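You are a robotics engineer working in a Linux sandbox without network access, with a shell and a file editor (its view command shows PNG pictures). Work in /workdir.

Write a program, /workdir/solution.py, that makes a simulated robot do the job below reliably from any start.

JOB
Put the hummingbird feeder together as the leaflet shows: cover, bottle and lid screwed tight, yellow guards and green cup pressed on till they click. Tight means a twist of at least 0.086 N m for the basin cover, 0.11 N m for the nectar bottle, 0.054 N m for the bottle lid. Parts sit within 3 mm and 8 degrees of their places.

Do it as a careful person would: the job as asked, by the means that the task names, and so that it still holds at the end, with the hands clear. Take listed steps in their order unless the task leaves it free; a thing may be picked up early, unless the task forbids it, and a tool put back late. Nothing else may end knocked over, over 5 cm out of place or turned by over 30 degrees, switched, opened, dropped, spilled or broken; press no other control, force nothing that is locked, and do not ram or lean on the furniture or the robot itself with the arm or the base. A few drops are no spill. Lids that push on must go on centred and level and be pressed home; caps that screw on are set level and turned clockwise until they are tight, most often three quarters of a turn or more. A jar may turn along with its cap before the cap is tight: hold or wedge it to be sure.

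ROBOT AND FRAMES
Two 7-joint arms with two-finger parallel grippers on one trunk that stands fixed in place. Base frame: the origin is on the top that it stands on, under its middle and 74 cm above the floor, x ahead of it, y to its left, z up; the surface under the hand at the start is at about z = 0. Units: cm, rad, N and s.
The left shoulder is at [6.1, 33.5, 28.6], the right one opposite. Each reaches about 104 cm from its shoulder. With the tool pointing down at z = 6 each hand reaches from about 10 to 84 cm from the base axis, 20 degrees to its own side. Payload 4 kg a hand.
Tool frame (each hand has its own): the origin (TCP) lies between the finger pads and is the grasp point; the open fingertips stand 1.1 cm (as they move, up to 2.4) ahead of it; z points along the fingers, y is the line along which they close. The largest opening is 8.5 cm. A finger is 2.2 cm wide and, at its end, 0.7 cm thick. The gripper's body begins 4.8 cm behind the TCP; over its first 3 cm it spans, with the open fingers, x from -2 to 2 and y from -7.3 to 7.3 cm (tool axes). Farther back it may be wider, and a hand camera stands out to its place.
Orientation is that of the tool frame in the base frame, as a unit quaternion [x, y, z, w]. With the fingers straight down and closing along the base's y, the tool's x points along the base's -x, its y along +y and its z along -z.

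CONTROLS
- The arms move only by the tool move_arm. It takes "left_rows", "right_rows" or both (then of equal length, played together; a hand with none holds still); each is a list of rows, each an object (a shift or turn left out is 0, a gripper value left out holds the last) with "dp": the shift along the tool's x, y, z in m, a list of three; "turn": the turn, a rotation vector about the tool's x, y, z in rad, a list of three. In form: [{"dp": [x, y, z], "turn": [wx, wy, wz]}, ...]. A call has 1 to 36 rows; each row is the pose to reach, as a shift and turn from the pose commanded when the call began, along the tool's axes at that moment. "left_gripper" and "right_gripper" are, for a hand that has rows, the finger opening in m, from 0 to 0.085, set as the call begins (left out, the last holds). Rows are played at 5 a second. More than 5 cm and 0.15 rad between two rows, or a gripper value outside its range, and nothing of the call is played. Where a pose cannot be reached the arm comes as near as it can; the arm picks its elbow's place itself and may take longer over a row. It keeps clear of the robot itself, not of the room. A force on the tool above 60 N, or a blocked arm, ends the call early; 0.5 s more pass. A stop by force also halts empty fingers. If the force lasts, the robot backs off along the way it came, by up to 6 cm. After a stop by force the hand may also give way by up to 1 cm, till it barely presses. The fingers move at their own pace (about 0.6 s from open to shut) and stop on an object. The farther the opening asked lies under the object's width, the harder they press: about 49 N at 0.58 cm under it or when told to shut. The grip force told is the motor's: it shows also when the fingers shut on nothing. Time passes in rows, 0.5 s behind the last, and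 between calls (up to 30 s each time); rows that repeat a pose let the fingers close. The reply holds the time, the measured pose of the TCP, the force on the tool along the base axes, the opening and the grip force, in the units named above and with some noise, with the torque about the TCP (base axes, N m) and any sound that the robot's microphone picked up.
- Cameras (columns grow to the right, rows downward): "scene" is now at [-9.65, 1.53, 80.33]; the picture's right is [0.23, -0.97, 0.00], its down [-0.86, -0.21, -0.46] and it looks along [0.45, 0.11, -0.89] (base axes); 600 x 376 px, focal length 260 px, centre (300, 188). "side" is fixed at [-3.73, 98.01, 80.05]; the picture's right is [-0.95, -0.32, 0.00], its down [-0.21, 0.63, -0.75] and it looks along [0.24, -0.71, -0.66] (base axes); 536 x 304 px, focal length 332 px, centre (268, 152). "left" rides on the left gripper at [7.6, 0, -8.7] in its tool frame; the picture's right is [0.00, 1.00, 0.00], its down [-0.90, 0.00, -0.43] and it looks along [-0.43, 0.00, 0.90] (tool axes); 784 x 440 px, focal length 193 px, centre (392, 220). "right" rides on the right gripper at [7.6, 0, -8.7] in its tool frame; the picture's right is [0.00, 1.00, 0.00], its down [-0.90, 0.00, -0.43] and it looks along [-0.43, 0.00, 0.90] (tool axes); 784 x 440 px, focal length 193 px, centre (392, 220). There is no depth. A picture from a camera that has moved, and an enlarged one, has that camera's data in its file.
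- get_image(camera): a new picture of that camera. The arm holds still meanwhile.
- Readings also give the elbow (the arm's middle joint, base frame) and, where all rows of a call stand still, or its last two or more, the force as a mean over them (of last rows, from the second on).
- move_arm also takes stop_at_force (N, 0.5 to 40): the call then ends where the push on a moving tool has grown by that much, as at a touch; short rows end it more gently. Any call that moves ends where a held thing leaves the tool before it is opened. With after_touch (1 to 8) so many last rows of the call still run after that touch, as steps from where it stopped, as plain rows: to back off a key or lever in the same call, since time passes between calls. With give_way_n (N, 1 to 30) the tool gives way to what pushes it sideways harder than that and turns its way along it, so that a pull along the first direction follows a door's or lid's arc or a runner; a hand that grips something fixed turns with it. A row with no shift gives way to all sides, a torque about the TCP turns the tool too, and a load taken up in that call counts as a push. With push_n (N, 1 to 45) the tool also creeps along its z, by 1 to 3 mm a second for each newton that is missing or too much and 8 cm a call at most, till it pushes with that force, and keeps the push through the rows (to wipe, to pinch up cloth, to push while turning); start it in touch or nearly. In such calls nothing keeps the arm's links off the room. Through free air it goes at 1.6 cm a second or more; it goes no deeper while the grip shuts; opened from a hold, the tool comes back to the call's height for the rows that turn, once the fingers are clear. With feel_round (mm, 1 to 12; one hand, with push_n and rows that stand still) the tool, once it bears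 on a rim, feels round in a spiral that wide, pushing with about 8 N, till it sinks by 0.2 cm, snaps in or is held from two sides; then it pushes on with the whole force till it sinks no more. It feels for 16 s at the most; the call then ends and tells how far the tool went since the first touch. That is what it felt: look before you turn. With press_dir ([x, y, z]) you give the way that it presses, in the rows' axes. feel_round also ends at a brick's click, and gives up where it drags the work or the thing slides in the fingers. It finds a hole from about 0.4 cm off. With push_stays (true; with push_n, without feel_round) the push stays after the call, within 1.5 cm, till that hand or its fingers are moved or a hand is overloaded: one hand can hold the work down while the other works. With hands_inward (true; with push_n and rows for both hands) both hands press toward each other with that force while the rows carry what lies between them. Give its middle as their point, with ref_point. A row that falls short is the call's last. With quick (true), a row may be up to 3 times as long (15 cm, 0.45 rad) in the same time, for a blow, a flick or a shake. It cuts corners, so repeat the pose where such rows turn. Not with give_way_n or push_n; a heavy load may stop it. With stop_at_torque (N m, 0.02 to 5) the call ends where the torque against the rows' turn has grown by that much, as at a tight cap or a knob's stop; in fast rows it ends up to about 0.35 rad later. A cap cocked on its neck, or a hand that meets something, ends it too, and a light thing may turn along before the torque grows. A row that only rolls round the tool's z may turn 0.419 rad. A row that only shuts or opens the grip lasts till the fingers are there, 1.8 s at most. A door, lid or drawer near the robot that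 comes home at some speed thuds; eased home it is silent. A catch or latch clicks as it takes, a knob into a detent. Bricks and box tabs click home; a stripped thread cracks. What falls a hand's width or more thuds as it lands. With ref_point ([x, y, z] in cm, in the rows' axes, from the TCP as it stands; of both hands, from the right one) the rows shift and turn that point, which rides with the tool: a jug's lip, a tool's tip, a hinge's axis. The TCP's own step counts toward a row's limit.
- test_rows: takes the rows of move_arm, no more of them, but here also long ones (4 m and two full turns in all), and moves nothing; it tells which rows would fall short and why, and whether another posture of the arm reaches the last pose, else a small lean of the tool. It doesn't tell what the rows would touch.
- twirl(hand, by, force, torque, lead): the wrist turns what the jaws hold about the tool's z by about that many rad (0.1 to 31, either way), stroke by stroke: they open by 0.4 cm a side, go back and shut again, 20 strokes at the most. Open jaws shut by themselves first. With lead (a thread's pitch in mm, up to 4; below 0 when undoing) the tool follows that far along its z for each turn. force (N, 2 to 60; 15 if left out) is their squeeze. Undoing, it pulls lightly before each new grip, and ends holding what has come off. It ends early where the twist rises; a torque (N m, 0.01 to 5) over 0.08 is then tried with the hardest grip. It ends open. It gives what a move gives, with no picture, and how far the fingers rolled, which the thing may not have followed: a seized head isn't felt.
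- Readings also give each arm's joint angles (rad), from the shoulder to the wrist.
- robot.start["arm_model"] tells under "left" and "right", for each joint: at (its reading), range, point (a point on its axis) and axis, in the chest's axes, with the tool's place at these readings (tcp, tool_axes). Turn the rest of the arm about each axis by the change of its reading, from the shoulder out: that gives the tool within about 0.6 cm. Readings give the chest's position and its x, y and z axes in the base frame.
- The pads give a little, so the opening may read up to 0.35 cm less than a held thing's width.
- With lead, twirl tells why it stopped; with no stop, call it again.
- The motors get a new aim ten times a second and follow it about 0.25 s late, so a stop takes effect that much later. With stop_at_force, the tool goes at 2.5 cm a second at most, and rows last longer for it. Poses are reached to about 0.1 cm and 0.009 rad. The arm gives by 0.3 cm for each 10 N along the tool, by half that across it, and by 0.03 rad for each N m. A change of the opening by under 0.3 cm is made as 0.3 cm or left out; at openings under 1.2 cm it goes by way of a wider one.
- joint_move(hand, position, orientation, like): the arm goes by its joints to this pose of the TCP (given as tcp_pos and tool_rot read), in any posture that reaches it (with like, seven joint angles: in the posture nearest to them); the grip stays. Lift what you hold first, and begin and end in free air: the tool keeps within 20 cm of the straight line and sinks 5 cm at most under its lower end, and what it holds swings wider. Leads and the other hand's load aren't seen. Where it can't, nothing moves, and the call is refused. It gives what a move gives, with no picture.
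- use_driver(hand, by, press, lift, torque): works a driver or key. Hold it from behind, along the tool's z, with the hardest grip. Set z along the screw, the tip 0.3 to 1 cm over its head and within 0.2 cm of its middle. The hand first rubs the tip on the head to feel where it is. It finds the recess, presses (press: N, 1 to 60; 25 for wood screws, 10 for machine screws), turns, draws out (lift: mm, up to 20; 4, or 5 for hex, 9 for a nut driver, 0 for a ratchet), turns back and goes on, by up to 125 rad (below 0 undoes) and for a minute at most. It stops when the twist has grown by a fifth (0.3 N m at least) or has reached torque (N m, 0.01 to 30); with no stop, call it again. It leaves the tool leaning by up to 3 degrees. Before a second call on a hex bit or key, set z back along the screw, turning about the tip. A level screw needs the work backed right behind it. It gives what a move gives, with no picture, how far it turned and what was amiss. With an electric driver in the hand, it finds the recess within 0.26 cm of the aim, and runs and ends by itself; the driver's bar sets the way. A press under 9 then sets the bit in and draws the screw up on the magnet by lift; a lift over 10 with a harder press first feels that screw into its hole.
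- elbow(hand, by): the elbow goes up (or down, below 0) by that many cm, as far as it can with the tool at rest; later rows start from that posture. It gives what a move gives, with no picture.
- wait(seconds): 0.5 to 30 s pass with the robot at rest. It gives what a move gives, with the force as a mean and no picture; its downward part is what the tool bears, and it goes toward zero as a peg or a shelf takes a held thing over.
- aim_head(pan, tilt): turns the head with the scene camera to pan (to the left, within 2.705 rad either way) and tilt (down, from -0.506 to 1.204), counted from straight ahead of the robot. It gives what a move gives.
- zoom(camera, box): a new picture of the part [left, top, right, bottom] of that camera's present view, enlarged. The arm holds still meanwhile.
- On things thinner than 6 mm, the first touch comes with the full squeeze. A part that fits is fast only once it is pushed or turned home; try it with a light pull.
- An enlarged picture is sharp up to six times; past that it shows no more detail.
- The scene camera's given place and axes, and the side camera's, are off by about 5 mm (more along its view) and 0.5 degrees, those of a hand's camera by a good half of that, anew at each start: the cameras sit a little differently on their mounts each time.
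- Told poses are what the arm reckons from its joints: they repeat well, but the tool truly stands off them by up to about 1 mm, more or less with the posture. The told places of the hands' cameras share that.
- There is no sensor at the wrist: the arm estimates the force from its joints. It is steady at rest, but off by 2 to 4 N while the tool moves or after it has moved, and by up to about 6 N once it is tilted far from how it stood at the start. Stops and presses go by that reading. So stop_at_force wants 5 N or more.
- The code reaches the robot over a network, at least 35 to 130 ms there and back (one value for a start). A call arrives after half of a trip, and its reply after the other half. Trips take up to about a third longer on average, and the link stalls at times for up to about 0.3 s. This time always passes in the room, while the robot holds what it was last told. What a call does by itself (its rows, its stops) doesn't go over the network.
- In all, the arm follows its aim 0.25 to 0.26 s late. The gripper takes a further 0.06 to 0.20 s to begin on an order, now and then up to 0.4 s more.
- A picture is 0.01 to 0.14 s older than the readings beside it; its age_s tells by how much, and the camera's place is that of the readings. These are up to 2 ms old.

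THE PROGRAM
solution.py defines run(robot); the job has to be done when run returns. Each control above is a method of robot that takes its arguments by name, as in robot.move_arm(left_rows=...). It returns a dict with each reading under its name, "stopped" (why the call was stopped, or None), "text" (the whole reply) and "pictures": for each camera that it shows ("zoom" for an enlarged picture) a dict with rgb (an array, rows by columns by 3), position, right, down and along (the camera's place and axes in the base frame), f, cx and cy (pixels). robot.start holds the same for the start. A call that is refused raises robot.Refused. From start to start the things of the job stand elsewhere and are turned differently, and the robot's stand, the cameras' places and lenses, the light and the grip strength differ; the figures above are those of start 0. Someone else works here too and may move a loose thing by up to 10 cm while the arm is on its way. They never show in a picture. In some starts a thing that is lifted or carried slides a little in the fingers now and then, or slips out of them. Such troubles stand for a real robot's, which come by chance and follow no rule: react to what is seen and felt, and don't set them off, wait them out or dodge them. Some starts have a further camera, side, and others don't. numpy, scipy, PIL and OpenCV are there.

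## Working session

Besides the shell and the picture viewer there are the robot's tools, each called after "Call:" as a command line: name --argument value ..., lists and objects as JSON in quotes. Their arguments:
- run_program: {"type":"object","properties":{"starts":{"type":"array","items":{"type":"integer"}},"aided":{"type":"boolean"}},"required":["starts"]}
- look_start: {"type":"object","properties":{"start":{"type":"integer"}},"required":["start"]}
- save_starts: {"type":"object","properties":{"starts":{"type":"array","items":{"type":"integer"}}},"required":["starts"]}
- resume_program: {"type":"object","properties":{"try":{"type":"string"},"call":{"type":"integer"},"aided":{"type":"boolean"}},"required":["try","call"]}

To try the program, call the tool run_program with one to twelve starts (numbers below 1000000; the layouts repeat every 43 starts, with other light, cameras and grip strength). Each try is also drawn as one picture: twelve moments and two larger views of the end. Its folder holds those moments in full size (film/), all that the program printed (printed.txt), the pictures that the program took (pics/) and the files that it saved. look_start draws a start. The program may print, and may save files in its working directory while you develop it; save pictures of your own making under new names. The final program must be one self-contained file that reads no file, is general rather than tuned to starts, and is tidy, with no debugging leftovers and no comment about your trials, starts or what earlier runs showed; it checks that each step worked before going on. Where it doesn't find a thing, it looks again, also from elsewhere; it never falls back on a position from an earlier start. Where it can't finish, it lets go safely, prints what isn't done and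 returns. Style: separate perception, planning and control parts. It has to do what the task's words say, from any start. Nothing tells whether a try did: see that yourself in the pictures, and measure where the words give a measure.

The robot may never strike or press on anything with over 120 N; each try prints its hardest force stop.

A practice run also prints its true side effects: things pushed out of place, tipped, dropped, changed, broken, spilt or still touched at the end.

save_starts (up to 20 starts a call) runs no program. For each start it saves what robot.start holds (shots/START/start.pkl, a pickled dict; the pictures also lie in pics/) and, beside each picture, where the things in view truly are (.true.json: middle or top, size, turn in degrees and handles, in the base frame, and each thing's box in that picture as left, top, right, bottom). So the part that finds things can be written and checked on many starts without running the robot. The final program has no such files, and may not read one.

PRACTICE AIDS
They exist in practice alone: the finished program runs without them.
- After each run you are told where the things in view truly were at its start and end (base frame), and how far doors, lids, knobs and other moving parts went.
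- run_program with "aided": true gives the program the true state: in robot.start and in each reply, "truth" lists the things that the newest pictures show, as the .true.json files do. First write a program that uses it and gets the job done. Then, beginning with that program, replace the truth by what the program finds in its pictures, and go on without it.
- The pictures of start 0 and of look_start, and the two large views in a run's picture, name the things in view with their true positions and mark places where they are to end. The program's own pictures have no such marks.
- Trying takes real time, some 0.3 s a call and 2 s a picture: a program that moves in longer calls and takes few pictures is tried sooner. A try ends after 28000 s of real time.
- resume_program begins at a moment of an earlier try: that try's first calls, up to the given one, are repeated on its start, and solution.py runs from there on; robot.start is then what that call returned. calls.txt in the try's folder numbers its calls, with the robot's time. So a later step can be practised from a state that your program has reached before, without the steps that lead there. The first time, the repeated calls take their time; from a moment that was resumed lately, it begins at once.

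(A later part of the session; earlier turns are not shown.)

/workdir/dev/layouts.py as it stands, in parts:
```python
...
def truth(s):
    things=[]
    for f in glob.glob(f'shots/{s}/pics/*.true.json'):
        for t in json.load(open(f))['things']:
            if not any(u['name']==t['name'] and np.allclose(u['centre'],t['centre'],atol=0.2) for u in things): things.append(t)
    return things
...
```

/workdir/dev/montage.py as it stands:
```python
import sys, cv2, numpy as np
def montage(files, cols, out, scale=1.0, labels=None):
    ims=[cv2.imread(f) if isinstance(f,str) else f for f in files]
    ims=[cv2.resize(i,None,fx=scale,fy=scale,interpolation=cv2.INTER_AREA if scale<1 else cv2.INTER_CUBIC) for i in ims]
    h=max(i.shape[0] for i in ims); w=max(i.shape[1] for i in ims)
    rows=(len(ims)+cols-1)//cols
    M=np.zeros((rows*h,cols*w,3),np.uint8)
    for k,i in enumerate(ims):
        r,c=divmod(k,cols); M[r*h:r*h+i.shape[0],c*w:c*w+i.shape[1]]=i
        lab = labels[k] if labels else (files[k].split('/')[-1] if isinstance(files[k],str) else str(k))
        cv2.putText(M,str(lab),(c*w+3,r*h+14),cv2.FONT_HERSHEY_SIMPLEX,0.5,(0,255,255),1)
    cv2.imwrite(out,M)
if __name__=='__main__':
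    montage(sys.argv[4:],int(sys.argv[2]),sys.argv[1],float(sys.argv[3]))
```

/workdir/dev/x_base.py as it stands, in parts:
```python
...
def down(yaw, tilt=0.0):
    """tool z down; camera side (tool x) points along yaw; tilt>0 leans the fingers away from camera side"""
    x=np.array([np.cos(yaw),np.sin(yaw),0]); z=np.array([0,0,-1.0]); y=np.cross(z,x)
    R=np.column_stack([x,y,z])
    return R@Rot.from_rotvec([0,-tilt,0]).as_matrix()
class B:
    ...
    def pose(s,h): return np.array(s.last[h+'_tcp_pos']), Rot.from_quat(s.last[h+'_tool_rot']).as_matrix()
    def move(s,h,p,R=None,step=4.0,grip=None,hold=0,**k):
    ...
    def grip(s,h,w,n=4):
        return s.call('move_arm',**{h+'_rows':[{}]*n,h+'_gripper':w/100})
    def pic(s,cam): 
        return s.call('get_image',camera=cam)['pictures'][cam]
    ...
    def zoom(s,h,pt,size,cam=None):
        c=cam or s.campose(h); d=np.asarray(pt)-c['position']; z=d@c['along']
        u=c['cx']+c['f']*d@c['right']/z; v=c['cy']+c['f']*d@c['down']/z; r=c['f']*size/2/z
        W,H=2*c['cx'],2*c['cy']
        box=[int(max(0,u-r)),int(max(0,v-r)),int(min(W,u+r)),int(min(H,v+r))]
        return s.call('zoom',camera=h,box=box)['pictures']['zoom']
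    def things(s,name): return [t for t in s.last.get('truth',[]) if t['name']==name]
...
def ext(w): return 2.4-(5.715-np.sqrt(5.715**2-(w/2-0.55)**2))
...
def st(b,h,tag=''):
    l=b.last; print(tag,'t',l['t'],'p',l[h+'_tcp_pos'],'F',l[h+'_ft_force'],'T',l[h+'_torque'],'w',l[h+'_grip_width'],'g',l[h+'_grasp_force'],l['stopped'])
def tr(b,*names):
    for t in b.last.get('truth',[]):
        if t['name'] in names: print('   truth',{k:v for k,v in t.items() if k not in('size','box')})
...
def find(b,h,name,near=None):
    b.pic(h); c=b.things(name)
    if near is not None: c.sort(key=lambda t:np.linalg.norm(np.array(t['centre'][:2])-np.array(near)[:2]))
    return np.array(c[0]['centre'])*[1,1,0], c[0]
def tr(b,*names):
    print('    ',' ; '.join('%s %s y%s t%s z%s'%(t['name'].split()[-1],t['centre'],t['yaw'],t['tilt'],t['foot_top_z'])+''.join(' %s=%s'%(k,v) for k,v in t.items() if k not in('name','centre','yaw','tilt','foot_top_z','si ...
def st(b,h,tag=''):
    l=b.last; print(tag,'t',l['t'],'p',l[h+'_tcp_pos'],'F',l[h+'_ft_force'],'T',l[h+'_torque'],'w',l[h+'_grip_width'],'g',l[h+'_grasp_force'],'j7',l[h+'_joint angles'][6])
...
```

View /workdir/start0/pics/000_scene.png

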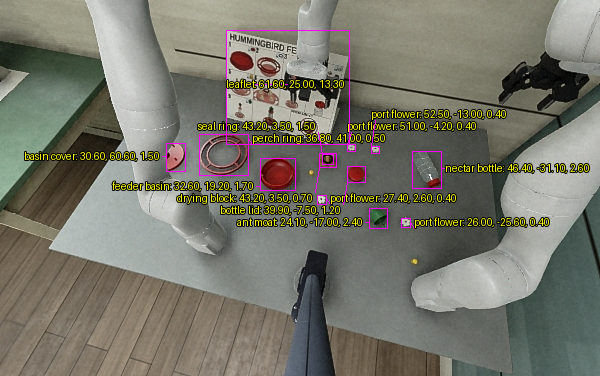

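```bash
cd /workdir && ls runs runs/017_start24 runs/017_start24/pics runs/015_start0 runs/012_start0; cat runs/012_start0/calls.txt | tail -30; cat runs/015_start0/printed.txt | tail -40; python3 -c "
import sys; sys.path.insert(0,'dev')
from layouts import truth
for t in truth(0): print({k:v for k,v in t.items() if k!='box'})"
```

```text
runs:
004_start0
005_start0
006_start0
007_start0
008_start0
009_start0
010_start0
011_start0
012_start0
013_start0
014_start0
015_start0
016_start0
017_start24

runs/012_start0:
calls.txt
film
film.png
pics
printed.txt
solution.py

runs/015_start0:
calls.txt
film
film.png
pics
printed.txt
solution.py

runs/017_start24:
calls.txt
film
film.png
pics
printed.txt
solution.py

runs/017_start24/pics:
000_left.json
000_left.png
000_right.json
000_right.png
000_scene.json
000_scene.png
000_side.json
000_side.png
006_scene.json
006_scene.png
007_left.json
007_left.png
008_right.json
008_right.png
010_right.json
010_right.png
013_right.json
013_right.png
142 232.1 s get_image
143 233.7 s move_arm
144 233.7 s get_image
145 236.2 s move_arm
146 237.2 s move_arm
147 237.3 s get_image
148 238.7 s move_arm
149 238.7 s get_image
150 239.7 s move_arm
151 239.8 s get_image
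152 241.2 s move_arm
153 243.1 s move_arm
154 244.3 s move_arm
155 244.4 s get_image
156 246.1 s move_arm
157 246.9 s move_arm
158 246.9 s zoom
159 247.0 s zoom
160 248.7 s move_arm
161 248.7 s get_image
162 250.3 s move_arm
163 250.3 s get_image
164 251.9 s move_arm
165 252.0 s get_image
166 254.1 s move_arm
167 254.2 s get_image
168 256.7 s move_arm
169 257.7 s move_arm
170 257.7 s get_image
171 257.8 s zoom
press t 293.8 p [32.76, 18.35, 8.16] F [-0.5, -0.6, 1.0] T [0.1, -0.09, 0.12] w 2.92 g 0.1 j7 1.21
     ring [32.7, 18.2, 5.1] y-43.0 t16 z[4.2, 5.9]
bottle t 313.8 p [49.45, -29.46, 3.37] F [-0.4, 1.4, 1.6] T [-0.22, 0.02, 0.02] w 5.15 g 37.2 j7 -0.258
[-1.058, 1.079, -1.122, 2.14, -0.806, 0.454, 2.33]
     bottle [47.5, -17.4, 17.7] y-101.0 t16 z[10.9, 24.5]
STOP stopped in row 3 (right hand): the arm was blocked (upper arm on something outside); the commanded pose is now the measured one
STOP stopped in row 22 (right hand): the arm was blocked (upper arm on something outside); the commanded pose is now the measured one
stand t 332.6 p [49.27, -20.4, 14.09] F [0.3, -0.7, 0.2] T [-0.02, -0.14, 0.11] w 5.15 g 29.6 j7 2.578
STOP stopped in row 2 (right hand): the arm was blocked (upper arm on something outside); the commanded pose is now the measured one
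     bottle [48.9, -22.4, 6.3] y-100.0 t0 z[0.0, 12.5]
top t 348.6 p [48.89, -22.41, 12.04] F [0.1, 1.3, 3.0] T [-0.15, 0.03, 0.28] w 5.04 g 28.1 j7 2.613
[-0.09 -0.05  0.  ]
     cover [32.7, 18.3, 4.0] y180.0 t0 z[2.6, 5.5] ; bottle [32.7, 18.3, 12.3] y-100.0 t0 z[6.0, 18.6]
down t 355.8 p [32.84, 18.34, 17.02] F [0.2, 1.0, 2.9] T [-0.08, 0.04, 0.14] w 5.04 g 28.9 j7 2.122
     cover [32.7, 18.3, 4.1] y180.0 t0 z[2.6, 5.6] ; bottle [32.7, 18.3, 11.3] y-100.0 t0 z[5.0, 17.5]
[6.283, -1.047]
{'name': 'feeder basin', 'centre': [32.6, 19.2, 1.7], 'size': [12.4, 12.4, 3.4], 'yaw': -111.0, 'tilt': 0, 'foot_top_z': [0.0, 3.4]}
{'name': 'perch ring', 'centre': [36.8, 41.0, 0.5], 'size': [17.4, 17.4, 1.0], 'yaw': 106.0, 'tilt': 0, 'foot_top_z': [0.0, 1.0]}
{'name': 'port flower', 'centre': [51.0, -4.2, 0.4], 'size': [3.0, 2.7, 0.8], 'yaw': 167.0, 'tilt': 0, 'foot_top_z': [0.0, 0.8]}
{'name': 'port flower', 'centre': [26.0, -25.6, 0.4], 'size': [3.0, 2.7, 0.8], 'yaw': -123.0, 'tilt': 0, 'foot_top_z': [0.0, 0.8]}
{'name': 'port flower', 'centre': [52.5, -13.0, 0.4], 'size': [3.0, 2.7, 0.8], 'yaw': -135.0, 'tilt': 0, 'foot_top_z': [0.0, 0.8]}
{'name': 'port flower', 'centre': [27.4, 2.6, 0.4], 'size': [3.0, 2.7, 0.8], 'yaw': 2.0, 'tilt': 0, 'foot_top_z': [0.0, 0.8]}
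{'name': 'seal ring', 'centre': [43.2, 3.5, 1.5], 'size': [4.0, 4.0, 0.4], 'yaw': -79.0, 'tilt': 0, 'foot_top_z': [1.3, 1.7]}
{'name': 'basin cover', 'centre': [30.6, 60.6, 1.5], 'size': [12.3, 12.3, 2.9], 'yaw': 168.0, 'tilt': 0, 'foot_top_z': [0.0, 2.9]}
{'name': 'bee guard', 'centre': [36.5, 8.0, 0.7], 'size': [1.5, 1.5, 1.4], 'yaw': 98.0, 'tilt': 0, 'foot_top_z': [0.0, 1.4]}
{'name': 'bee guard', 'centre': [22.5, 6.1, 0.7], 'size': [1.5, 1.5, 1.4], 'yaw': -76.0, 'tilt': 0, 'foot_top_z': [0.0, 1.4]}
{'name': 'bee guard', 'centre': [27.3, 7.9, 0.7], 'size': [1.5, 1.5, 1.4], 'yaw': 96.0, 'tilt': 0, 'foot_top_z': [0.0, 1.4]}
{'name': 'nectar bottle', 'centre': [46.4, -31.1, 2.6], 'size': [5.2, 5.2, 12.5], 'yaw': 13.0, 'tilt': 90, 'foot_top_z': [0.0, 5.2]}
{'name': 'bottle lid', 'centre': [39.9, -7.5, 1.2], 'size': [6.0, 6.0, 2.4], 'yaw': -120.0, 'tilt': 0, 'foot_top_z': [0.0, 2.4]}
{'name': 'ant moat', 'centre': [24.1, -17.0, 2.4], 'size': [5.0, 5.0, 6.6], 'yaw': 40.0, 'tilt': 81, 'foot_top_z': [-0.6, 5.4]}
{'name': 'drying block', 'centre': [43.2, 3.5, 0.7], 'size': [6.0, 5.0, 1.3], 'yaw': -79.0, 'tilt': 0, 'foot_top_z': [0.0, 1.3]}
{'name': 'leaflet', 'centre': [61.6, 25.0, 13.3], 'size': [42.0, 19.3, 26.5], 'yaw': -94.0, 'tilt': 0, 'foot_top_z': [0.0, 26.5]}
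```

```bash
cd /workdir && for r in 012 013 014 015; do echo "== $r"; sed -n '/^def run/,$p' runs/${r}_start0/solution.py; head -3 runs/${r}_start0/calls.txt; wc -l runs/${r}_start0/calls.txt; done; cat runs/012_start0/printed.txt | tail -30; cat runs/013_start0/printed.txt runs/014_start0/printed.txt
```

```text
== 012
def run(robot):
    b=B(robot); h='left'; o='right'
    b.grip(h,3.8); p,R=b.pose(h); b.move(h,p+[0,0,10])
    C,t=find(b,h,'basin cover'); cy=t['yaw']
    ports=[C+4.3*np.array([np.cos(a),np.sin(a),0]) for a in np.radians(cy+90*np.arange(4))]
    # flower on port 0, off by 0.15
    def pick(name,near,w,tip,yaw=None):
        b.move(h,[near[0],near[1],12],grip=w+1.4); c,t=find(b,h,name,near)
        if yaw is None: yaw=180+(t['yaw']-180+30)%60-30
        R=down(np.radians(yaw)); b.move(h,c+[0,0,6],R); c,t=find(b,h,name,c)
        b.move(h,c+[0,0,tip+ext(w)],R,step=1); b.grip(h,w-0.6,5); b.move(h,c+[0,0,12],R); st(b,h,'got '+name)
        c2,t=find(b,h,name,c); p,_=b.pose(h); return c2-p*[1,1,0]
    def near(name,p):
        c,t=find(b,h,name,p); print('    ',name,np.round(c-p,2)[:2],t['foot_top_z'],t['tilt'],t['yaw'], 'cover',b.things('basin cover')[0]['centre'] if b.things('basin cover') else None)
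    for k,nr,off in ((0,[27.4,2.6],0.0),(2,[51,-4.2],0.25)):
        e=pick('port flower',nr,2.7,0.1); print('inhand',np.round(e,2))
        P=ports[k]+[0,off,0]-e; z0=ext(2.7)+0.1
        b.move(h,P+[0,0,12]); b.move(h,P+[0,0,z0+5.8]); b.zoom(h,ports[k]+[0,0,5.5],7); b.zoom(o,ports[k]+[0,0,5.5],7)
        r=b.move(h,P+[0,0,z0+3.9],step=0.2,stop_at_force=5); st(b,h,'down'); extra(r); near('port flower',ports[k])
        if off:
            r=b.call('move_arm',left_rows=[{}]*3,push_n=8,feel_round=4); st(b,h,'feel'); extra(r); near('port flower',ports[k])
        b.grip(h,3.4); p,_=b.pose(h); b.move(h,p+[0,0,6]); near('port flower',ports[k])
    for k,nr,off in ((0,[27.3,7.9],0.0),(2,[22.5,6.1],0.2)):
        e=pick('bee guard',nr,1.5,0.3,180); print('inhand',np.round(e,2))
        P=ports[k]+[0,off,0]-e; z0=ext(1.5)+0.3
        b.move(h,P+[0,0,12]); b.move(h,P+[0,0,z0+5.8]); b.zoom(h,ports[k]+[0,0,5.5],7); b.zoom(o,ports[k]+[0,0,5.5],7)
        r=b.move(h,P+[0,0,z0+4.0],step=0.2,stop_at_force=5); st(b,h,'down'); extra(r); near('bee guard',ports[k])
        for n in (10,20,30):
            r=b.call('move_arm',left_rows=[{}]*5,push_n=n); st(b,h,'push%d'%n); extra(r); near('bee guard',ports[k])
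        b.grip(h,2.3); p,_=b.pose(h); b.move(h,p+[0,0,6]); near('bee guard',ports[k])
    b.zoom(h,C+[0,0,4],14)
1 3.1 s joint_move
2 5.9 s move_arm
3 7.1 s move_arm
171 runs/012_start0/calls.txt
== 013
def run(robot):
    b=B(robot); h='left'; o='right'
    b.grip(h,5.4); p,R=b.pose(h); b.move(h,[p[0],p[1],14])
    C,t=find(b,h,'basin cover'); cy=t['yaw']
    b.move(h,[43.2,3.5,12],down(np.radians(191))); c,t=find(b,h,'seal ring'); b.move(h,c+[0,0,7]); c,t=find(b,h,'seal ring')
    b.move(h,c+[0,0,1.1+ext(3.6)],step=1)
    for w in (4.2,3.8,3.5,3.2,2.9):
        b.grip(h,w,5); st(b,h,'w%.1f'%w); b.zoom(h,c+[0,0,1.5],6)
    b.grip(h,4.6); b.grip(h,3.4,5); st(b,h,'again'); b.move(h,c+[0,0,10],step=1.5); b.pic(h); tr(b,'seal ring'); b.zoom(h,b.pose(h)[0]-[0,0,1.9],6)
    R=down(np.radians(cy+45)); b.move(h,C+[0,0,10],R,step=2); c2,t=find(b,h,'seal ring'); tr(b,'seal ring'); e=c2-C
    b.move(h,C-e+[0,0,5.6+2.1]); b.zoom(h,C+[0,0,5.5],7); b.zoom(o,C+[0,0,5.5],7)
    for z in (5.2,4.9,4.6):
        r=b.move(h,C-e+[0,0,z+2.1],step=0.15,stop_at_force=5); st(b,h,'down'); extra(r); b.zoom(h,C+[0,0,5.5],7); b.pic(h); tr(b,'seal ring')
    b.grip(h,4.5); b.move(h,C+[0,0,13]); b.pic(h); tr(b,'seal ring'); b.zoom(h,C+[0,0,4.5],8); b.zoom(o,C+[0,0,4.5],8)
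1 3.1 s joint_move
2 5.9 s move_arm
3 7.1 s move_arm
193 runs/013_start0/calls.txt
== 014
def run(robot):
    b=B(robot); h='left'; o='right'
    b.grip(h,4.8); p,R=b.pose(h); b.move(h,[p[0],p[1],14])
    C,t=find(b,h,'basin cover'); cy=t['yaw']
    b.move(h,[43.2,3.5,12],down(np.radians(191))); c,t=find(b,h,'seal ring'); b.move(h,c+[0,0,7]); c,t=find(b,h,'seal ring')
    b.move(h,c+[0,0,1.1+ext(4.8)],step=1); b.move(h,c+[0,0,ext(4.8)],step=0.2,stop_at_force=5); print('base top',b.pose(h)[0][2]-ext(4.8))
    z=b.pose(h)[0][2]-ext(4.8)+0.1+ext(3.4)
    for w in (3.6,3.2):
        b.move(h,c+[0,0,z]); b.grip(h,w,5); st(b,h,'w%.1f'%w); b.move(h,c+[0,0,z+0.6],step=0.3)
        for i in range(3):
            b.pic(h); print(b.last['t'],b.last[h+'_grasp_force'],end=''); tr(b,'seal ring'); b.call('wait',seconds=3)
        if w>3.3: b.move(h,c+[0,0,z]); b.grip(h,4.8)
    b.move(h,c+[0,0,10],step=1.5); b.pic(h); tr(b,'seal ring'); b.zoom(h,b.pose(h)[0]-[0,0,1.9],6)
    R=down(np.radians(cy+45)); b.move(h,C+[0,0,10],R,step=2); c2,t=find(b,h,'seal ring'); tr(b,'seal ring'); e=c2-C
    if np.linalg.norm(e)>1: return
    dz=b.pose(h)[0][2]-t['foot_top_z'][0]
    b.move(h,C-e+[0,0,5.6+dz]); b.zoom(h,C+[0,0,5.5],7); b.zoom(o,C+[0,0,5.5],7)
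    for z in (5.2,4.9,4.7):
        r=b.move(h,C-e+[0,0,z+dz],step=0.15,stop_at_force=5); st(b,h,'down'); extra(r); b.zoom(h,C+[0,0,5.5],7); b.pic(h); tr(b,'seal ring')
    b.grip(h,4.5); b.move(h,C+[0,0,13]); b.pic(h); tr(b,'seal ring'); b.zoom(h,C+[0,0,4.5],8); b.zoom(o,C+[0,0,4.5],8)
1 3.1 s joint_move
2 5.9 s move_arm
3 7.1 s move_arm
198 runs/014_start0/calls.txt
== 015
def run(robot):
    b=B(robot); h='left'; o='right'
    C,t=find(b,h,'basin cover'); cy=t['yaw']
    b.move(h,C+[0,0,9],grip=2.95); r=b.move(h,C+[0,0,4.1+ext(3)],step=0.25,stop_at_force=6); st(b,h,'press'); b.move(h,C+[0,0,12]); b.pic(h); tr(b,'seal ring')
    b.move(h,[35,45,25],down(np.pi))
    h='right'
    b.move(h,[36,-20,30]); a=np.radians(27.5); A=np.array([np.cos(a),np.sin(a),0]); R=down(a)
    jm(b,h,[46,-31,16],R); b.grip(h,7); c,t=find(b,h,'nectar bottle'); g=c+3.5*A
    b.move(h,g+[0,0,9]); c,t=find(b,h,'nectar bottle'); g=c+3.5*A
    b.move(h,g+[0,0,3.3],step=1.5); b.grip(h,4.6,5); st(b,h,'bottle'); b.move(h,g+[0,0,20]); b.zoom(h,g+[0,0,19],18)
    S=np.array([50,-22,0.]); R2=frame([0.5,0.87,0],[0,0,1])
    jm(b,h,S+[0,0,22],R2); print(b.last['right_joint angles']); b.zoom(h,S+[0,0,18],18); b.pic(h); tr(b,'nectar bottle')
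    b.move(h,S+[0,0,11]); b.move(h,S+[0,0,9],step=0.25,stop_at_force=5); st(b,h,'stand'); b.grip(h,7); p,_=b.pose(h); b.move(h,p-R2[:,2]*7); b.pic(h); tr(b,'nectar bottle')
    b.move(h,b.pose(h)[0]+[0,0,16]); jm(b,h,S+[0,0,24],down(np.pi*1.2)); c,t=find(b,h,'nectar bottle'); b.move(h,c+[0,0,19]); b.zoom(h,c+[0,0,9],14)
    b.move(h,c+[0,0,12.0],step=1.5); b.grip(h,4.6,5); st(b,h,'top'); b.move(h,c+[0,0,20]); c2,t=find(b,h,'nectar bottle'); e=c2-b.pose(h)[0]*[1,1,0]; print(e)
    b.move(h,C-e+[0,0,20]);  b.move(h,C-e+[0,0,18]); b.zoom(h,C+[0,0,9],14); c2,t=find(b,h,'nectar bottle'); tr(b,'nectar bottle','basin cover')
    b.move(h,b.pose(h)[0]+(C-c2)-[0,0,2.5],step=0.2,stop_at_force=5); st(b,h,'down'); b.pic(h); tr(b,'nectar bottle','basin cover')
    print(b.last["right joints allow a turn about the tool's z of"])
1 3.1 s joint_move
2 5.9 s move_arm
3 7.1 s move_arm
237 runs/015_start0/calls.txt
     port flower [0.1  0.18] [5.4, 6.2] 0 167.0 cover [32.7, 18.2, 4.0]
feel t 215.1 p [37.13, 18.09, 6.25] F [-1.3, -0.8, 2.5] T [0.08, -0.08, 0.08] w 2.71 g 42.6 j7 1.993
    >> the left tool went since the first touch: [-0.02, -0.23, -1.59] | stopped in row 3 (left hand): it sank and bears again, or is held from two sides; the commanded pose is now the measured one
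     port flower [ 0.1  -0.02] [3.8, 4.6] 0 167.0 cover [32.6, 18.2, 4.0]
     port flower [ 0.1  -0.02] [3.8, 4.6] 0 167.0 cover [32.6, 18.2, 4.0]
got bee guard t 224.6 p [27.3, 7.9, 12.02] F [1.2, -1.9, 1.8] T [0.31, 0.31, -0.06] w 1.47 g 37.6 j7 1.566
inhand [0. 0. 0.]
down t 228.7 p [28.32, 18.35, 7.83] F [-1.3, -1.0, 2.0] T [0.18, -0.08, 0.04] w 1.47 g 38.1 j7 1.649
    >> stopped in row 6 (left hand): the force on the tool changed by as much as was asked; the commanded pose now lies on the row's line, as far along as the tool got
     bee guard [-0.    0.02] [5.2, 6.6] 1 96.0 cover [32.7, 18.2, 4.0]
push10 t 230.4 p [28.39, 18.25, 7.32] F [-1.4, -0.6, 10.4] T [0.23, -0.02, 0.13] w 1.47 g 37.6 j7 1.621
     bee guard [ 0.1  -0.08] [4.7, 6.1] 1 97.0 cover [32.8, 18.2, 4.0]
push20 t 232.0 p [28.37, 18.23, 7.21] F [-2.4, 0.9, 20.6] T [0.24, 0.04, 0.02] w 1.47 g 37.8 j7 1.613
    >> heard: snap
     bee guard [-0.   -0.08] [4.6, 6.0] 1 97.0 cover [32.8, 18.2, 4.0]
push30 t 233.7 p [28.39, 18.23, 6.93] F [-3.3, 0.8, 30.2] T [0.24, 0.01, 0.11] w 1.45 g 36.6 j7 1.597
     bee guard [-0.   -0.08] [4.6, 6.0] 0 106.0 cover [32.8, 18.2, 4.0]
     bee guard [-0.   -0.08] [4.6, 6.0] 0 106.0 cover [32.8, 18.2, 4.0]
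got bee guard t 244.3 p [22.46, 6.12, 12.02] F [-0.5, -0.6, 0.1] T [0.12, -0.06, -0.09] w 1.45 g 37.3 j7 1.433
inhand [ 0.04 -0.02  0.  ]
down t 248.7 p [36.95, 18.28, 8.07] F [-0.9, -0.7, 3.0] T [-0.01, -0.02, -0.05] w 1.45 g 37.1 j7 1.876
    >> stopped in row 5 (left hand): the force on the tool changed by as much as was asked; the commanded pose now lies on the row's line, as far along as the tool got
     bee guard [-0.1   0.18] [5.4, 6.8] 0 -76.0 cover [32.8, 18.2, 4.0]
push10 t 250.3 p [36.98, 18.25, 8.06] F [-1.2, 0.7, 10.5] T [-0.06, -0.11, -0.05] w 1.45 g 37.0 j7 1.871
     bee guard [0.   0.08] [5.4, 6.8] 0 -76.0 cover [32.8, 18.2, 4.0]
push20 t 251.9 p [37.09, 18.17, 7.79] F [-0.6, -0.5, 15.2] T [0.14, -0.03, 0.08] w 1.45 g 36.8 j7 1.861
     bee guard [ 0.1  -0.02] [4.9, 6.8] 17 -71.0 cover [33.0, 18.2, 4.2]
push30 t 254.1 p [37.19, 18.12, 6.94] F [-1.8, -0.5, 26.8] T [0.04, -0.12, 0.11] w 1.45 g 29.0 j7 1.84
     bee guard [ 0.2  -0.02] [4.4, 6.7] 40 -73.0 cover [33.2, 18.2, 4.3]
     bee guard [-1.6  -0.02] [3.8, 5.2] 180 -109.0 cover [33.2, 18.2, 4.0]
w4.2 t 246.2 p [43.28, 3.5, 3.31] F [-0.4, -0.3, 1.1] T [0.06, -0.04, 0.07] w 4.23 g 0.1 j7 1.614
w3.8 t 248.0 p [43.28, 3.5, 3.31] F [-0.5, -0.4, 1.0] T [0.07, -0.05, 0.06] w 3.89 g 0.0 j7 1.614
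w3.5 t 250.1 p [43.28, 3.5, 3.3] F [-0.5, -0.4, 1.1] T [0.08, -0.05, 0.07] w 3.61 g 0.6 j7 1.614
w3.2 t 251.9 p [43.28, 3.51, 3.29] F [-0.5, -0.3, 1.2] T [0.06, -0.04, 0.07] w 3.04 g 1.7 j7 1.614
w2.9 t 253.8 p [43.28, 3.51, 3.29] F [-0.3, -0.4, 1.4] T [0.07, -0.03, 0.06] w 2.81 g 2.8 j7 1.614
again t 257.4 p [43.28, 3.51, 3.31] F [-0.5, -0.4, 1.3] T [0.06, -0.06, 0.06] w 3.4 g 0.8 j7 1.614
     ring [43.2, 3.4, 1.5] y-79.0 t0 z[1.3, 1.7]
     ring [43.2, 3.4, 1.5] y-79.0 t0 z[1.3, 1.7]
down t 271.2 p [25.61, 29.45, 8.5] F [-0.8, -1.4, 1.4] T [0.25, -0.13, -0.09] w 3.4 g 0.1 j7 0.784
    >> left hand out of reach, approached as far as the arm can: row 4 (row 4: joint 4 at its end (1 is at the shoulder); short by 0.3 cm and 0.0 rad)
     ring [43.2, 3.4, 1.5] y-79.0 t0 z[1.3, 1.7]
down t 272.7 p [25.47, 29.75, 8.48] F [-0.7, -0.6, 1.9] T [0.03, 0.0, -0.05] w 3.4 g 0.1 j7 0.799
    >> left hand out of reach, approached as far as the arm can: row 4 (row 4: joint 4 at its end (1 is at the shoulder); short by 0.3 cm and 0.0 rad)
     ring [43.2, 3.4, 1.5] y-79.0 t0 z[1.3, 1.7]
down t 274.2 p [25.35, 29.95, 8.41] F [-1.0, -1.4, 1.1] T [0.11, -0.1, -0.01] w 3.4 g 0.1 j7 0.815
    >> left hand out of reach, approached as far as the arm can: row 4 (row 4: joint 4 at its end (1 is at the shoulder); short by 0.3 cm and 0.0 rad)
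     ring [43.2, 3.4, 1.5] y-79.0 t0 z[1.3, 1.7]
     ring [43.2, 3.4, 1.5] y-79.0 t0 z[1.3, 1.7]
base top 0.4877155613931312
w3.6 t 249.2 p [43.2, 3.5, 2.85] F [-0.9, -1.3, 0.8] T [0.14, 0.0, -0.01] w 3.4 g 0.9 j7 1.604
250.3 1.0     ring [43.3, 3.5, 1.5] y-79.0 t0 z[1.3, 1.7]
253.9 1.3     ring [43.3, 3.5, 1.5] y-79.0 t0 z[1.3, 1.7]
257.6 0.5     ring [43.3, 3.5, 1.5] y-79.0 t0 z[1.3, 1.7]
w3.2 t 266.3 p [43.16, 3.58, 2.82] F [-0.6, -1.0, 2.2] T [0.17, -0.19, -0.01] w 3.24 g 1.2 j7 1.604
267.4 0.8     ring [43.3, 3.5, 2.2] y-79.0 t0 z[2.0, 2.4]
271.1 0.7     ring [43.2, 3.5, 2.2] y-79.0 t0 z[2.0, 2.4]
274.7 1.6     ring [43.2, 3.5, 2.2] y-79.0 t0 z[2.0, 2.4]
     ring [43.3, 3.4, 8.8] y-79.0 t0 z[8.6, 9.0]
     ring [32.8, 18.2, 8.6] y-46.0 t0 z[8.4, 8.9]
down t 285.1 p [32.87, 18.17, 6.84] F [-0.6, -0.3, 0.9] T [0.01, -0.03, 0.01] w 3.29 g 1.3 j7 1.175
     ring [32.9, 18.1, 5.6] y-45.0 t4 z[5.3, 6.0]
down t 286.9 p [32.77, 18.26, 6.53] F [-1.0, 0.1, 1.4] T [-0.06, 0.11, -0.11] w 3.63 g 28.8 j7 1.155
     ring [32.8, 18.2, 5.5] y-44.0 t6 z[5.1, 6.0]
down t 288.1 p [32.83, 18.19, 6.36] F [-0.5, 1.0, 4.3] T [-0.06, 0.12, -0.08] w 4.0 g 48.9 j7 1.147
     ring [32.8, 18.1, 5.4] y-44.0 t6 z[5.0, 5.8]
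     ring [32.8, 18.2, 5.1] y-43.0 t20 z[4.2, 6.0]
```

```bash
cd /workdir && ls runs/014_start0/pics | grep zoom.png; ls runs/013_start0/pics | grep zoom.png; python3 dev/montage.py view/m.png 3 0.8 $(ls runs/014_start0/pics/*zoom.png | tail -8) $(ls runs/013_start0/pics/*zoom.png | sed -n 5p); cat runs/014_start0/calls.txt | sed -n '135,175p' | tr '\n' ';'
```

```text
213_zoom.png
217_zoom.png
218_zoom.png
220_zoom.png
223_zoom.png
226_zoom.png
231_zoom.png
232_zoom.png
188_zoom.png
190_zoom.png
192_zoom.png
195_zoom.png
197_zoom.png
202_zoom.png
206_zoom.png
207_zoom.png
214_zoom.png
217_zoom.png
220_zoom.png
225_zoom.png
226_zoom.png
135 226.9 s zoom;136 226.9 s zoom;137 228.7 s move_arm;138 228.8 s get_image;139 230.4 s move_arm;140 230.4 s get_image;141 232.0 s move_arm;142 232.1 s get_image;143 233.7 s move_arm;144 233.7 s get_image;145 236.2 s move_arm;146 237.2 s move_arm;147 237.3 s get_image;148 239.1 s move_arm;149 239.8 s move_arm;150 239.9 s get_image;151 241.8 s move_arm;152 241.9 s get_image;153 242.9 s move_arm;154 242.9 s get_image;155 244.3 s move_arm;156 246.1 s move_arm;157 246.9 s move_arm;158 249.2 s move_arm;159 250.3 s move_arm;160 250.4 s get_image;161 253.9 s wait;162 254.0 s get_image;163 257.6 s wait;164 257.7 s get_image;165 261.2 s wait;166 262.0 s move_arm;167 263.7 s move_arm;168 264.5 s move_arm;169 266.3 s move_arm;170 267.4 s move_arm;171 267.5 s get_image;172 271.1 s wait;173 271.1 s get_image;174 274.7 s wait;175 274.8 s get_image;
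```

View /workdir/view/m.png

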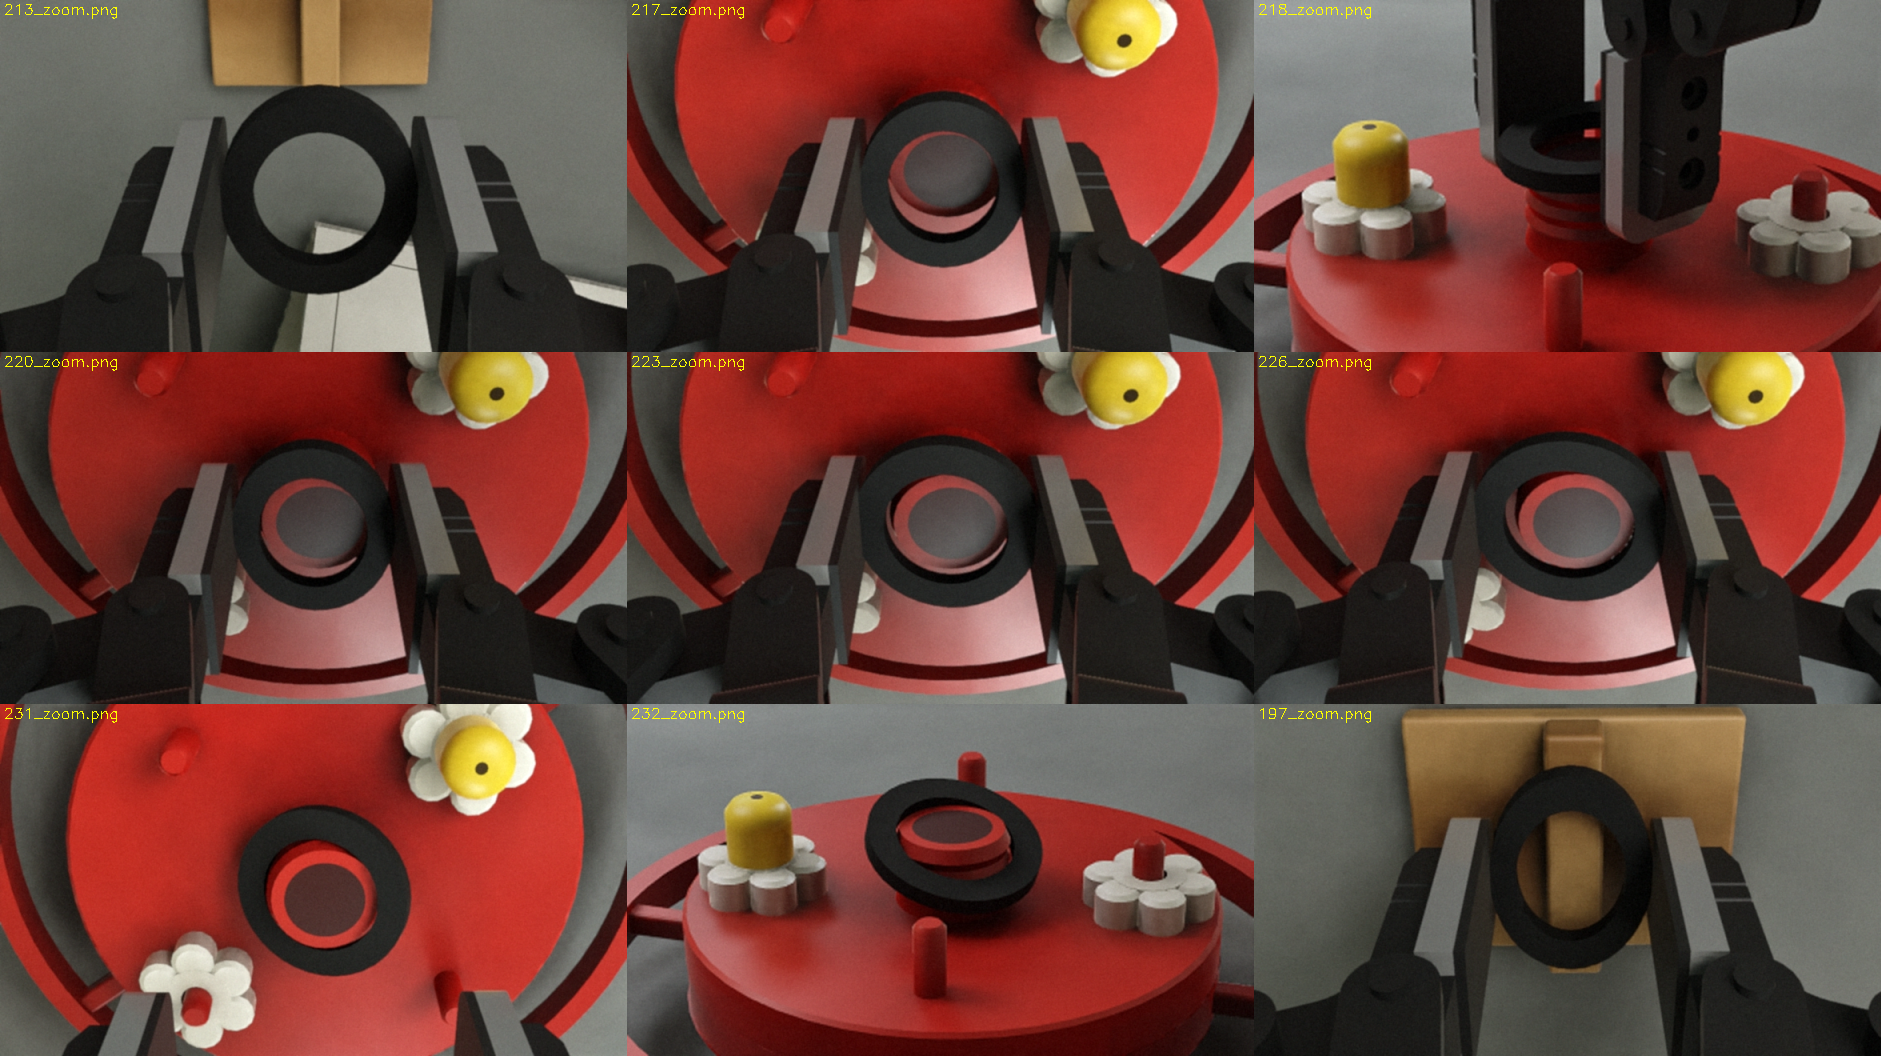

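```bash
cd /workdir && cat > dev/e_seal.py <<'EOF'
def run(robot):
    b=B(robot); h='left'; o='right'
    b.grip(h,3.6); p,R=b.pose(h); b.move(h,[p[0],p[1],12])
    C,t=find(b,h,'basin cover'); cy=t['yaw']
    def goto(p,R=None,**k):
        r=b.move(h,p,R,**k); return b.pose(h)[0]
    for a in (135,45):
        R=down(np.radians(cy-a+90)); goto(C+[0,0,9],R); goto(C+[0,0,6.7],R); b.grip(h,2.3); p,R=b.pose(h); y=R[:,1]; C=C+y*((p-C)@y); C[2]=0; st(b,h,'neck'); b.grip(h,3.6); goto(C+[0,0,9],R)
    RC=R; print('C',C)
    b.move(h,[43.2,3.5,12],down(np.radians(191)),grip=4.8); c,t=find(b,h,'seal ring'); b.move(h,c+[0,0,7]); c,t=find(b,h,'seal ring')
    b.move(h,c+[0,0,0.9+ext(3.3)],step=1); b.grip(h,3.1,5); st(b,h,'seal'); p=b.pose(h)[0]; dz=p[2]-1.3
    b.move(h,c+[0,0,10],step=1.5); b.pic(h); tr(b,'seal ring')
    for m,dx,dy in (('drop',0,0),('drop',0,0.08),('drop',0.08,0),('push',0,0),('push',0,0.08),('push',0.08,0),('drop',0,-0.15),('push',-.15,0)):
        P=C+RC@[dx,dy,0]
        goto(P+[0,0,10],RC,step=2); 
        for i in range(3):
            p=goto(P+[0,0,5.62+dz],RC,step=1,hold=1); e=RC.T@(p-P)
            if np.hypot(*e[:2])<0.035: break
            goto(P+[0,0,6.6+dz]-(p-P)*[1,1,0],RC)
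        print(m,dx,dy,'actual',np.round(RC.T@(p-C),2)[:2],'w',b.last[h+'_grip_width']); b.zoom(h,C+[0,0,5.5],7)
        if m=='push':
            r=b.move(h,p-[0,0,1.3],step=0.15,stop_at_force=5); st(b,h,'down'); b.pic(h); tr(b,'seal ring')
        b.grip(h,4.5); b.zoom(h,C+[0,0,5],7); b.pic(h); tr(b,'seal ring'); t=b.things('seal ring')[0]
        goto(C+[0,0,3.9+ext(3.3)],RC,step=1); b.grip(h,3.1,5); st(b,h,'regrip'); goto(C+[0,0,9],RC,step=0.5); c2,t=find(b,h,'seal ring'); tr(b,'seal ring','basin cover'); st(b,h,'up')
        if t['foot_top_z'][0]<5.6: print('lost'); return
        dz=b.pose(h)[0][2]-t['foot_top_z'][0]
EOF
cat dev/x_base.py dev/e_seal.py > solution.py
```

```text
(no output)
```

Call:
resume_program --try "014_start0" --call 144 --aided true

```text
start 0: the program ran to its end; ended at 272 s after 33 calls; force stops 0; side effects: none; picture: runs/018_start0/film.png
truly, at the start (base frame, cm): feeder basin middle [32.6, 19.2, 1.7], turned -111.0 degrees; perch ring middle [36.8, 41.0, 0.5], turned 106.0 degrees; port flower middle [51.0, -4.2, 0.4], turned 167.0 degrees; port flower middle [26.0, -25.6, 0.4], turned -123.0 degrees; port flower middle [52.5, -13.0, 0.4], turned -135.0 degrees; port flower middle [27.4, 2.6, 0.4], turned 2.0 degrees; seal ring middle [43.2, 3.5, 1.5], turned -79.0 degrees; basin cover middle [30.6, 60.6, 1.5], turned 168.0 degrees; bee guard middle [36.5, 8.0, 0.7], turned 98.0 degrees; bee guard middle [22.5, 6.1, 0.7], turned -76.0 degrees; bee guard middle [27.3, 7.9, 0.7], turned 96.0 degrees; nectar bottle middle [46.4, -31.1, 2.6], turned 13.0 degrees; bottle lid middle [39.9, -7.5, 1.2], turned -120.0 degrees; ant moat middle [24.1, -17.0, 2.4], turned 40.0 degrees; drying block middle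 [43.2, 3.5, 0.7], turned -79.0 degrees; leaflet middle [61.6, 25.0, 13.3], turned -94.0 degrees
truly, at the end (base frame, cm): feeder basin middle [32.8, 18.2, 1.7], turned -93.0 degrees; perch ring middle [32.9, 18.2, 2.1], turned 125.0 degrees; port flower middle [37.3, 18.1, 4.2], turned 167.0 degrees; port flower middle [26.0, -25.6, 0.4], turned -123.0 degrees; port flower middle [52.5, -13.0, 0.4], turned -135.0 degrees; port flower middle [28.4, 18.2, 4.2], turned -5.0 degrees; seal ring middle [19.9, 14.7, 2.2], turned -83.0 degrees; basin cover middle [32.8, 18.2, 4.0], turned 180.0 degrees; bee guard middle [36.5, 8.0, 0.7], turned 98.0 degrees; bee guard middle [22.5, 6.1, 0.7], turned -76.0 degrees; bee guard middle [28.4, 18.2, 5.3], turned 106.0 degrees; nectar bottle middle [46.4, -31.1, 2.6], turned 13.0 degrees; bottle lid middle [39.9, -7.5, 1.2], turned -120.0 degrees; ant moat middle [24.1, -17.0, 2.4], turned 40.0 degrees; drying block middle [43.2, 3.5, 0.7], turned -79.0 degrees; leaflet middle [61.6, 25.0, 13.3], turned -94.0 degrees
neck t 241.9 p [32.75, 18.26, 6.85] F [0.1, -2.8, 1.2] T [0.21, 0.01, 0.06] w 2.6 g 17.8 j7 2.36
neck t 250.0 p [32.85, 18.25, 6.68] F [-0.4, -1.6, 1.6] T [0.18, 0.04, -0.01] w 2.6 g 18.2 j7 1.143
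C [32.85529031 18.24130162  0.        ]
seal t 258.5 p [43.19, 3.5, 3.23] F [-0.9, -0.7, 3.2] T [0.01, -0.06, -0.05] w 3.15 g 2.0 j7 1.602
     ring [43.2, 3.5, 8.2] y-79.0 t0 z[8.0, 8.5]
drop 0 0 actual [0.03 0.  ] w 3.15
     ring [32.8, 18.2, 4.0] y-44.0 t0 z[3.8, 4.2]
regrip t 270.8 p [32.85, 18.28, 6.18] F [-0.9, -0.9, 1.4] T [-0.05, -0.17, 0.13] w 4.0 g 47.7 j7 1.129
STOP stopped in row 6 (left hand): the held thing left the tool; the commanded pose is now the measured one
     ring [20.3, 14.2, 2.1] y-78.0 t89 z[-0.7, 4.9] ; cover [32.8, 18.2, 4.0] y180.0 t0 z[2.6, 5.5]
up t 272.2 p [32.86, 18.25, 8.56] F [-1.4, -1.1, 1.5] T [-0.04, 0.1, -0.12] w 2.83 g 0.0 j7 1.216
lost
```

```bash
cd /workdir && tail -20 runs/018_start0/calls.txt | tr '\n' ';'; cat > dev/e_seal.py <<'EOF'
M,DX,DY='drop',0,0.13
def run(robot):
    b=B(robot); h='left'; o='right'
    C=np.array([32.855,18.241,0]); RC=b.pose(h)[1]; dz=1.93
    def goto(p,R=None,**k):
        r=b.move(h,p,R,**k); return b.pose(h)[0]
    P=C+RC@[DX,DY,0]
    for i in range(4):
        p=goto(P+[0,0,5.62+dz],RC,step=1,hold=1); e=RC.T@(p-P)
        if np.hypot(*e[:2])<0.025: break
        goto(P+[0,0,6.6+dz]-(p-P)*[1,1,0],RC)
    print(M,DX,DY,'actual',np.round(RC.T@(p-C),2)[:2],'w',b.last[h+'_grip_width']); b.zoom(h,C+[0,0,5.5],7)
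    if M=='push':
        r=b.move(h,p-[0,0,1.3],step=0.15,stop_at_force=5); st(b,h,'down'); b.pic(h); tr(b,'seal ring')
    b.grip(h,4.5); b.zoom(h,C+[0,0,5],7); b.pic(h); tr(b,'seal ring')
EOF
cat dev/x_base.py dev/e_seal.py > solution.py
```

```text
158 254.1 s move_arm;159 254.1 s get_image;160 255.1 s move_arm;161 255.2 s get_image;162 256.6 s move_arm;163 258.5 s move_arm;164 260.2 s move_arm;165 260.3 s get_image;166 262.7 s move_arm;167 264.1 s move_arm;168 264.9 s move_arm;169 265.9 s move_arm;170 265.9 s zoom;171 267.7 s move_arm;172 267.8 s zoom;173 267.9 s get_image;174 268.8 s move_arm;175 270.8 s move_arm;176 272.2 s move_arm;177 272.3 s get_image;
```

Call:
resume_program --try "018_start0" --call 166 --aided true

```text
start 0: the program ran to its end; ended at 272 s after 12 calls; force stops 0; side effects: none; picture: runs/019_start0/film.png
truly, at the start (base frame, cm): feeder basin middle [32.6, 19.2, 1.7], turned -111.0 degrees; perch ring middle [36.8, 41.0, 0.5], turned 106.0 degrees; port flower middle [51.0, -4.2, 0.4], turned 167.0 degrees; port flower middle [26.0, -25.6, 0.4], turned -123.0 degrees; port flower middle [52.5, -13.0, 0.4], turned -135.0 degrees; port flower middle [27.4, 2.6, 0.4], turned 2.0 degrees; seal ring middle [43.2, 3.5, 1.5], turned -79.0 degrees; basin cover middle [30.6, 60.6, 1.5], turned 168.0 degrees; bee guard middle [36.5, 8.0, 0.7], turned 98.0 degrees; bee guard middle [22.5, 6.1, 0.7], turned -76.0 degrees; bee guard middle [27.3, 7.9, 0.7], turned 96.0 degrees; nectar bottle middle [46.4, -31.1, 2.6], turned 13.0 degrees; bottle lid middle [39.9, -7.5, 1.2], turned -120.0 degrees; ant moat middle [24.1, -17.0, 2.4], turned 40.0 degrees; drying block middle [43.2, 3.5, 0.7], turned -79.0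 degrees; leaflet middle [61.6, 25.0, 13.3], turned -94.0 degrees
truly, at the end (base frame, cm): feeder basin middle [32.9, 18.2, 1.7], turned -93.0 degrees; perch ring middle [32.9, 18.1, 2.1], turned 125.0 degrees; port flower middle [37.3, 18.1, 4.2], turned 167.0 degrees; port flower middle [26.0, -25.6, 0.4], turned -123.0 degrees; port flower middle [52.5, -13.0, 0.4], turned -135.0 degrees; port flower middle [28.4, 18.2, 4.2], turned -5.0 degrees; seal ring middle [32.9, 18.5, 5.1], turned -39.0 degrees; basin cover middle [32.9, 18.2, 4.0], turned 180.0 degrees; bee guard middle [36.5, 8.0, 0.7], turned 98.0 degrees; bee guard middle [22.5, 6.1, 0.7], turned -76.0 degrees; bee guard middle [28.5, 18.2, 5.3], turned 106.0 degrees; nectar bottle middle [46.4, -31.1, 2.6], turned 13.0 degrees; bottle lid middle [39.9, -7.5, 1.2], turned -120.0 degrees; ant moat middle [24.1, -17.0, 2.4], turned 40.0 degrees; drying block middle [43.2, 3.5, 0.7], turned -79.0 degrees; leaflet middle [61.6, 25.0, 13.3], turned -94.0 degrees
drop 0 0.13 actual [-0.04  0.06] w 3.13
     ring [32.9, 18.5, 5.1] y-39.0 t37 z[3.3, 7.0]
```

```bash
cd /workdir; sed -i "s/^M,DX,DY=.*/M,DX,DY='drop',0.13,0/" solution.py
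```

```text
(no output)
```

Call:
resume_program --try "018_start0" --call 166 --aided true

```text
start 0: the program ran to its end; ended at 272 s after 12 calls; force stops 0; side effects: none; picture: runs/020_start0/film.png
truly, at the start (base frame, cm): feeder basin middle [32.6, 19.2, 1.7], turned -111.0 degrees; perch ring middle [36.8, 41.0, 0.5], turned 106.0 degrees; port flower middle [51.0, -4.2, 0.4], turned 167.0 degrees; port flower middle [26.0, -25.6, 0.4], turned -123.0 degrees; port flower middle [52.5, -13.0, 0.4], turned -135.0 degrees; port flower middle [27.4, 2.6, 0.4], turned 2.0 degrees; seal ring middle [43.2, 3.5, 1.5], turned -79.0 degrees; basin cover middle [30.6, 60.6, 1.5], turned 168.0 degrees; bee guard middle [36.5, 8.0, 0.7], turned 98.0 degrees; bee guard middle [22.5, 6.1, 0.7], turned -76.0 degrees; bee guard middle [27.3, 7.9, 0.7], turned 96.0 degrees; nectar bottle middle [46.4, -31.1, 2.6], turned 13.0 degrees; bottle lid middle [39.9, -7.5, 1.2], turned -120.0 degrees; ant moat middle [24.1, -17.0, 2.4], turned 40.0 degrees; drying block middle [43.2, 3.5, 0.7], turned -79.0 degrees; leaflet middle [61.6, 25.0, 13.3], turned -94.0 degrees
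truly, at the end (base frame, cm): feeder basin middle [32.9, 18.2, 1.7], turned -93.0 degrees; perch ring middle [32.9, 18.1, 2.1], turned 125.0 degrees; port flower middle [37.3, 18.1, 4.2], turned 167.0 degrees; port flower middle [26.0, -25.6, 0.4], turned -123.0 degrees; port flower middle [52.5, -13.0, 0.4], turned -135.0 degrees; port flower middle [28.4, 18.2, 4.2], turned -5.0 degrees; seal ring middle [32.9, 18.2, 4.0], turned -45.0 degrees; basin cover middle [32.9, 18.2, 4.0], turned 180.0 degrees; bee guard middle [36.5, 8.0, 0.7], turned 98.0 degrees; bee guard middle [22.5, 6.1, 0.7], turned -76.0 degrees; bee guard middle [28.5, 18.2, 5.3], turned 106.0 degrees; nectar bottle middle [46.4, -31.1, 2.6], turned 13.0 degrees; bottle lid middle [39.9, -7.5, 1.2], turned -120.0 degrees; ant moat middle [24.1, -17.0, 2.4], turned 40.0 degrees; drying block middle [43.2, 3.5, 0.7], turned -79.0 degrees; leaflet middle [61.6, 25.0, 13.3], turned -94.0 degrees
drop 0.13 0 actual [ 0.16 -0.06] w 3.15
     ring [32.9, 18.2, 4.0] y-45.0 t0 z[3.8, 4.2]
```

```bash
cd /workdir && python3 dev/montage.py view/m.png 3 0.8 $(ls runs/018_start0/pics/*zoom.png | tail -2|head -1) $(ls runs/019_start0/pics/*zoom.png | tail -2|head -1) $(ls runs/020_start0/pics/*zoom.png | tail -2|head -1) $(ls runs/018_start0/pics/*zoom.png | tail -1) $(ls runs/019_start0/pics/*zoom.png | tail -1) $(ls runs/020_start0/pics/*zoom.png | tail -1); cat $(ls runs/019_start0/pics/*zoom.json | tail -1)
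```

```text
{"position": [27.09, 13.18, 17.09], "right": [-0.6931, 0.7207, -0.0128], "down": [0.6458, 0.6287, 0.4332], "along": [0.3203, 0.2919, -0.9012], "f": 903.3, "cx": 399.0, "cy": 121.7, "age_s": 0.033}
```

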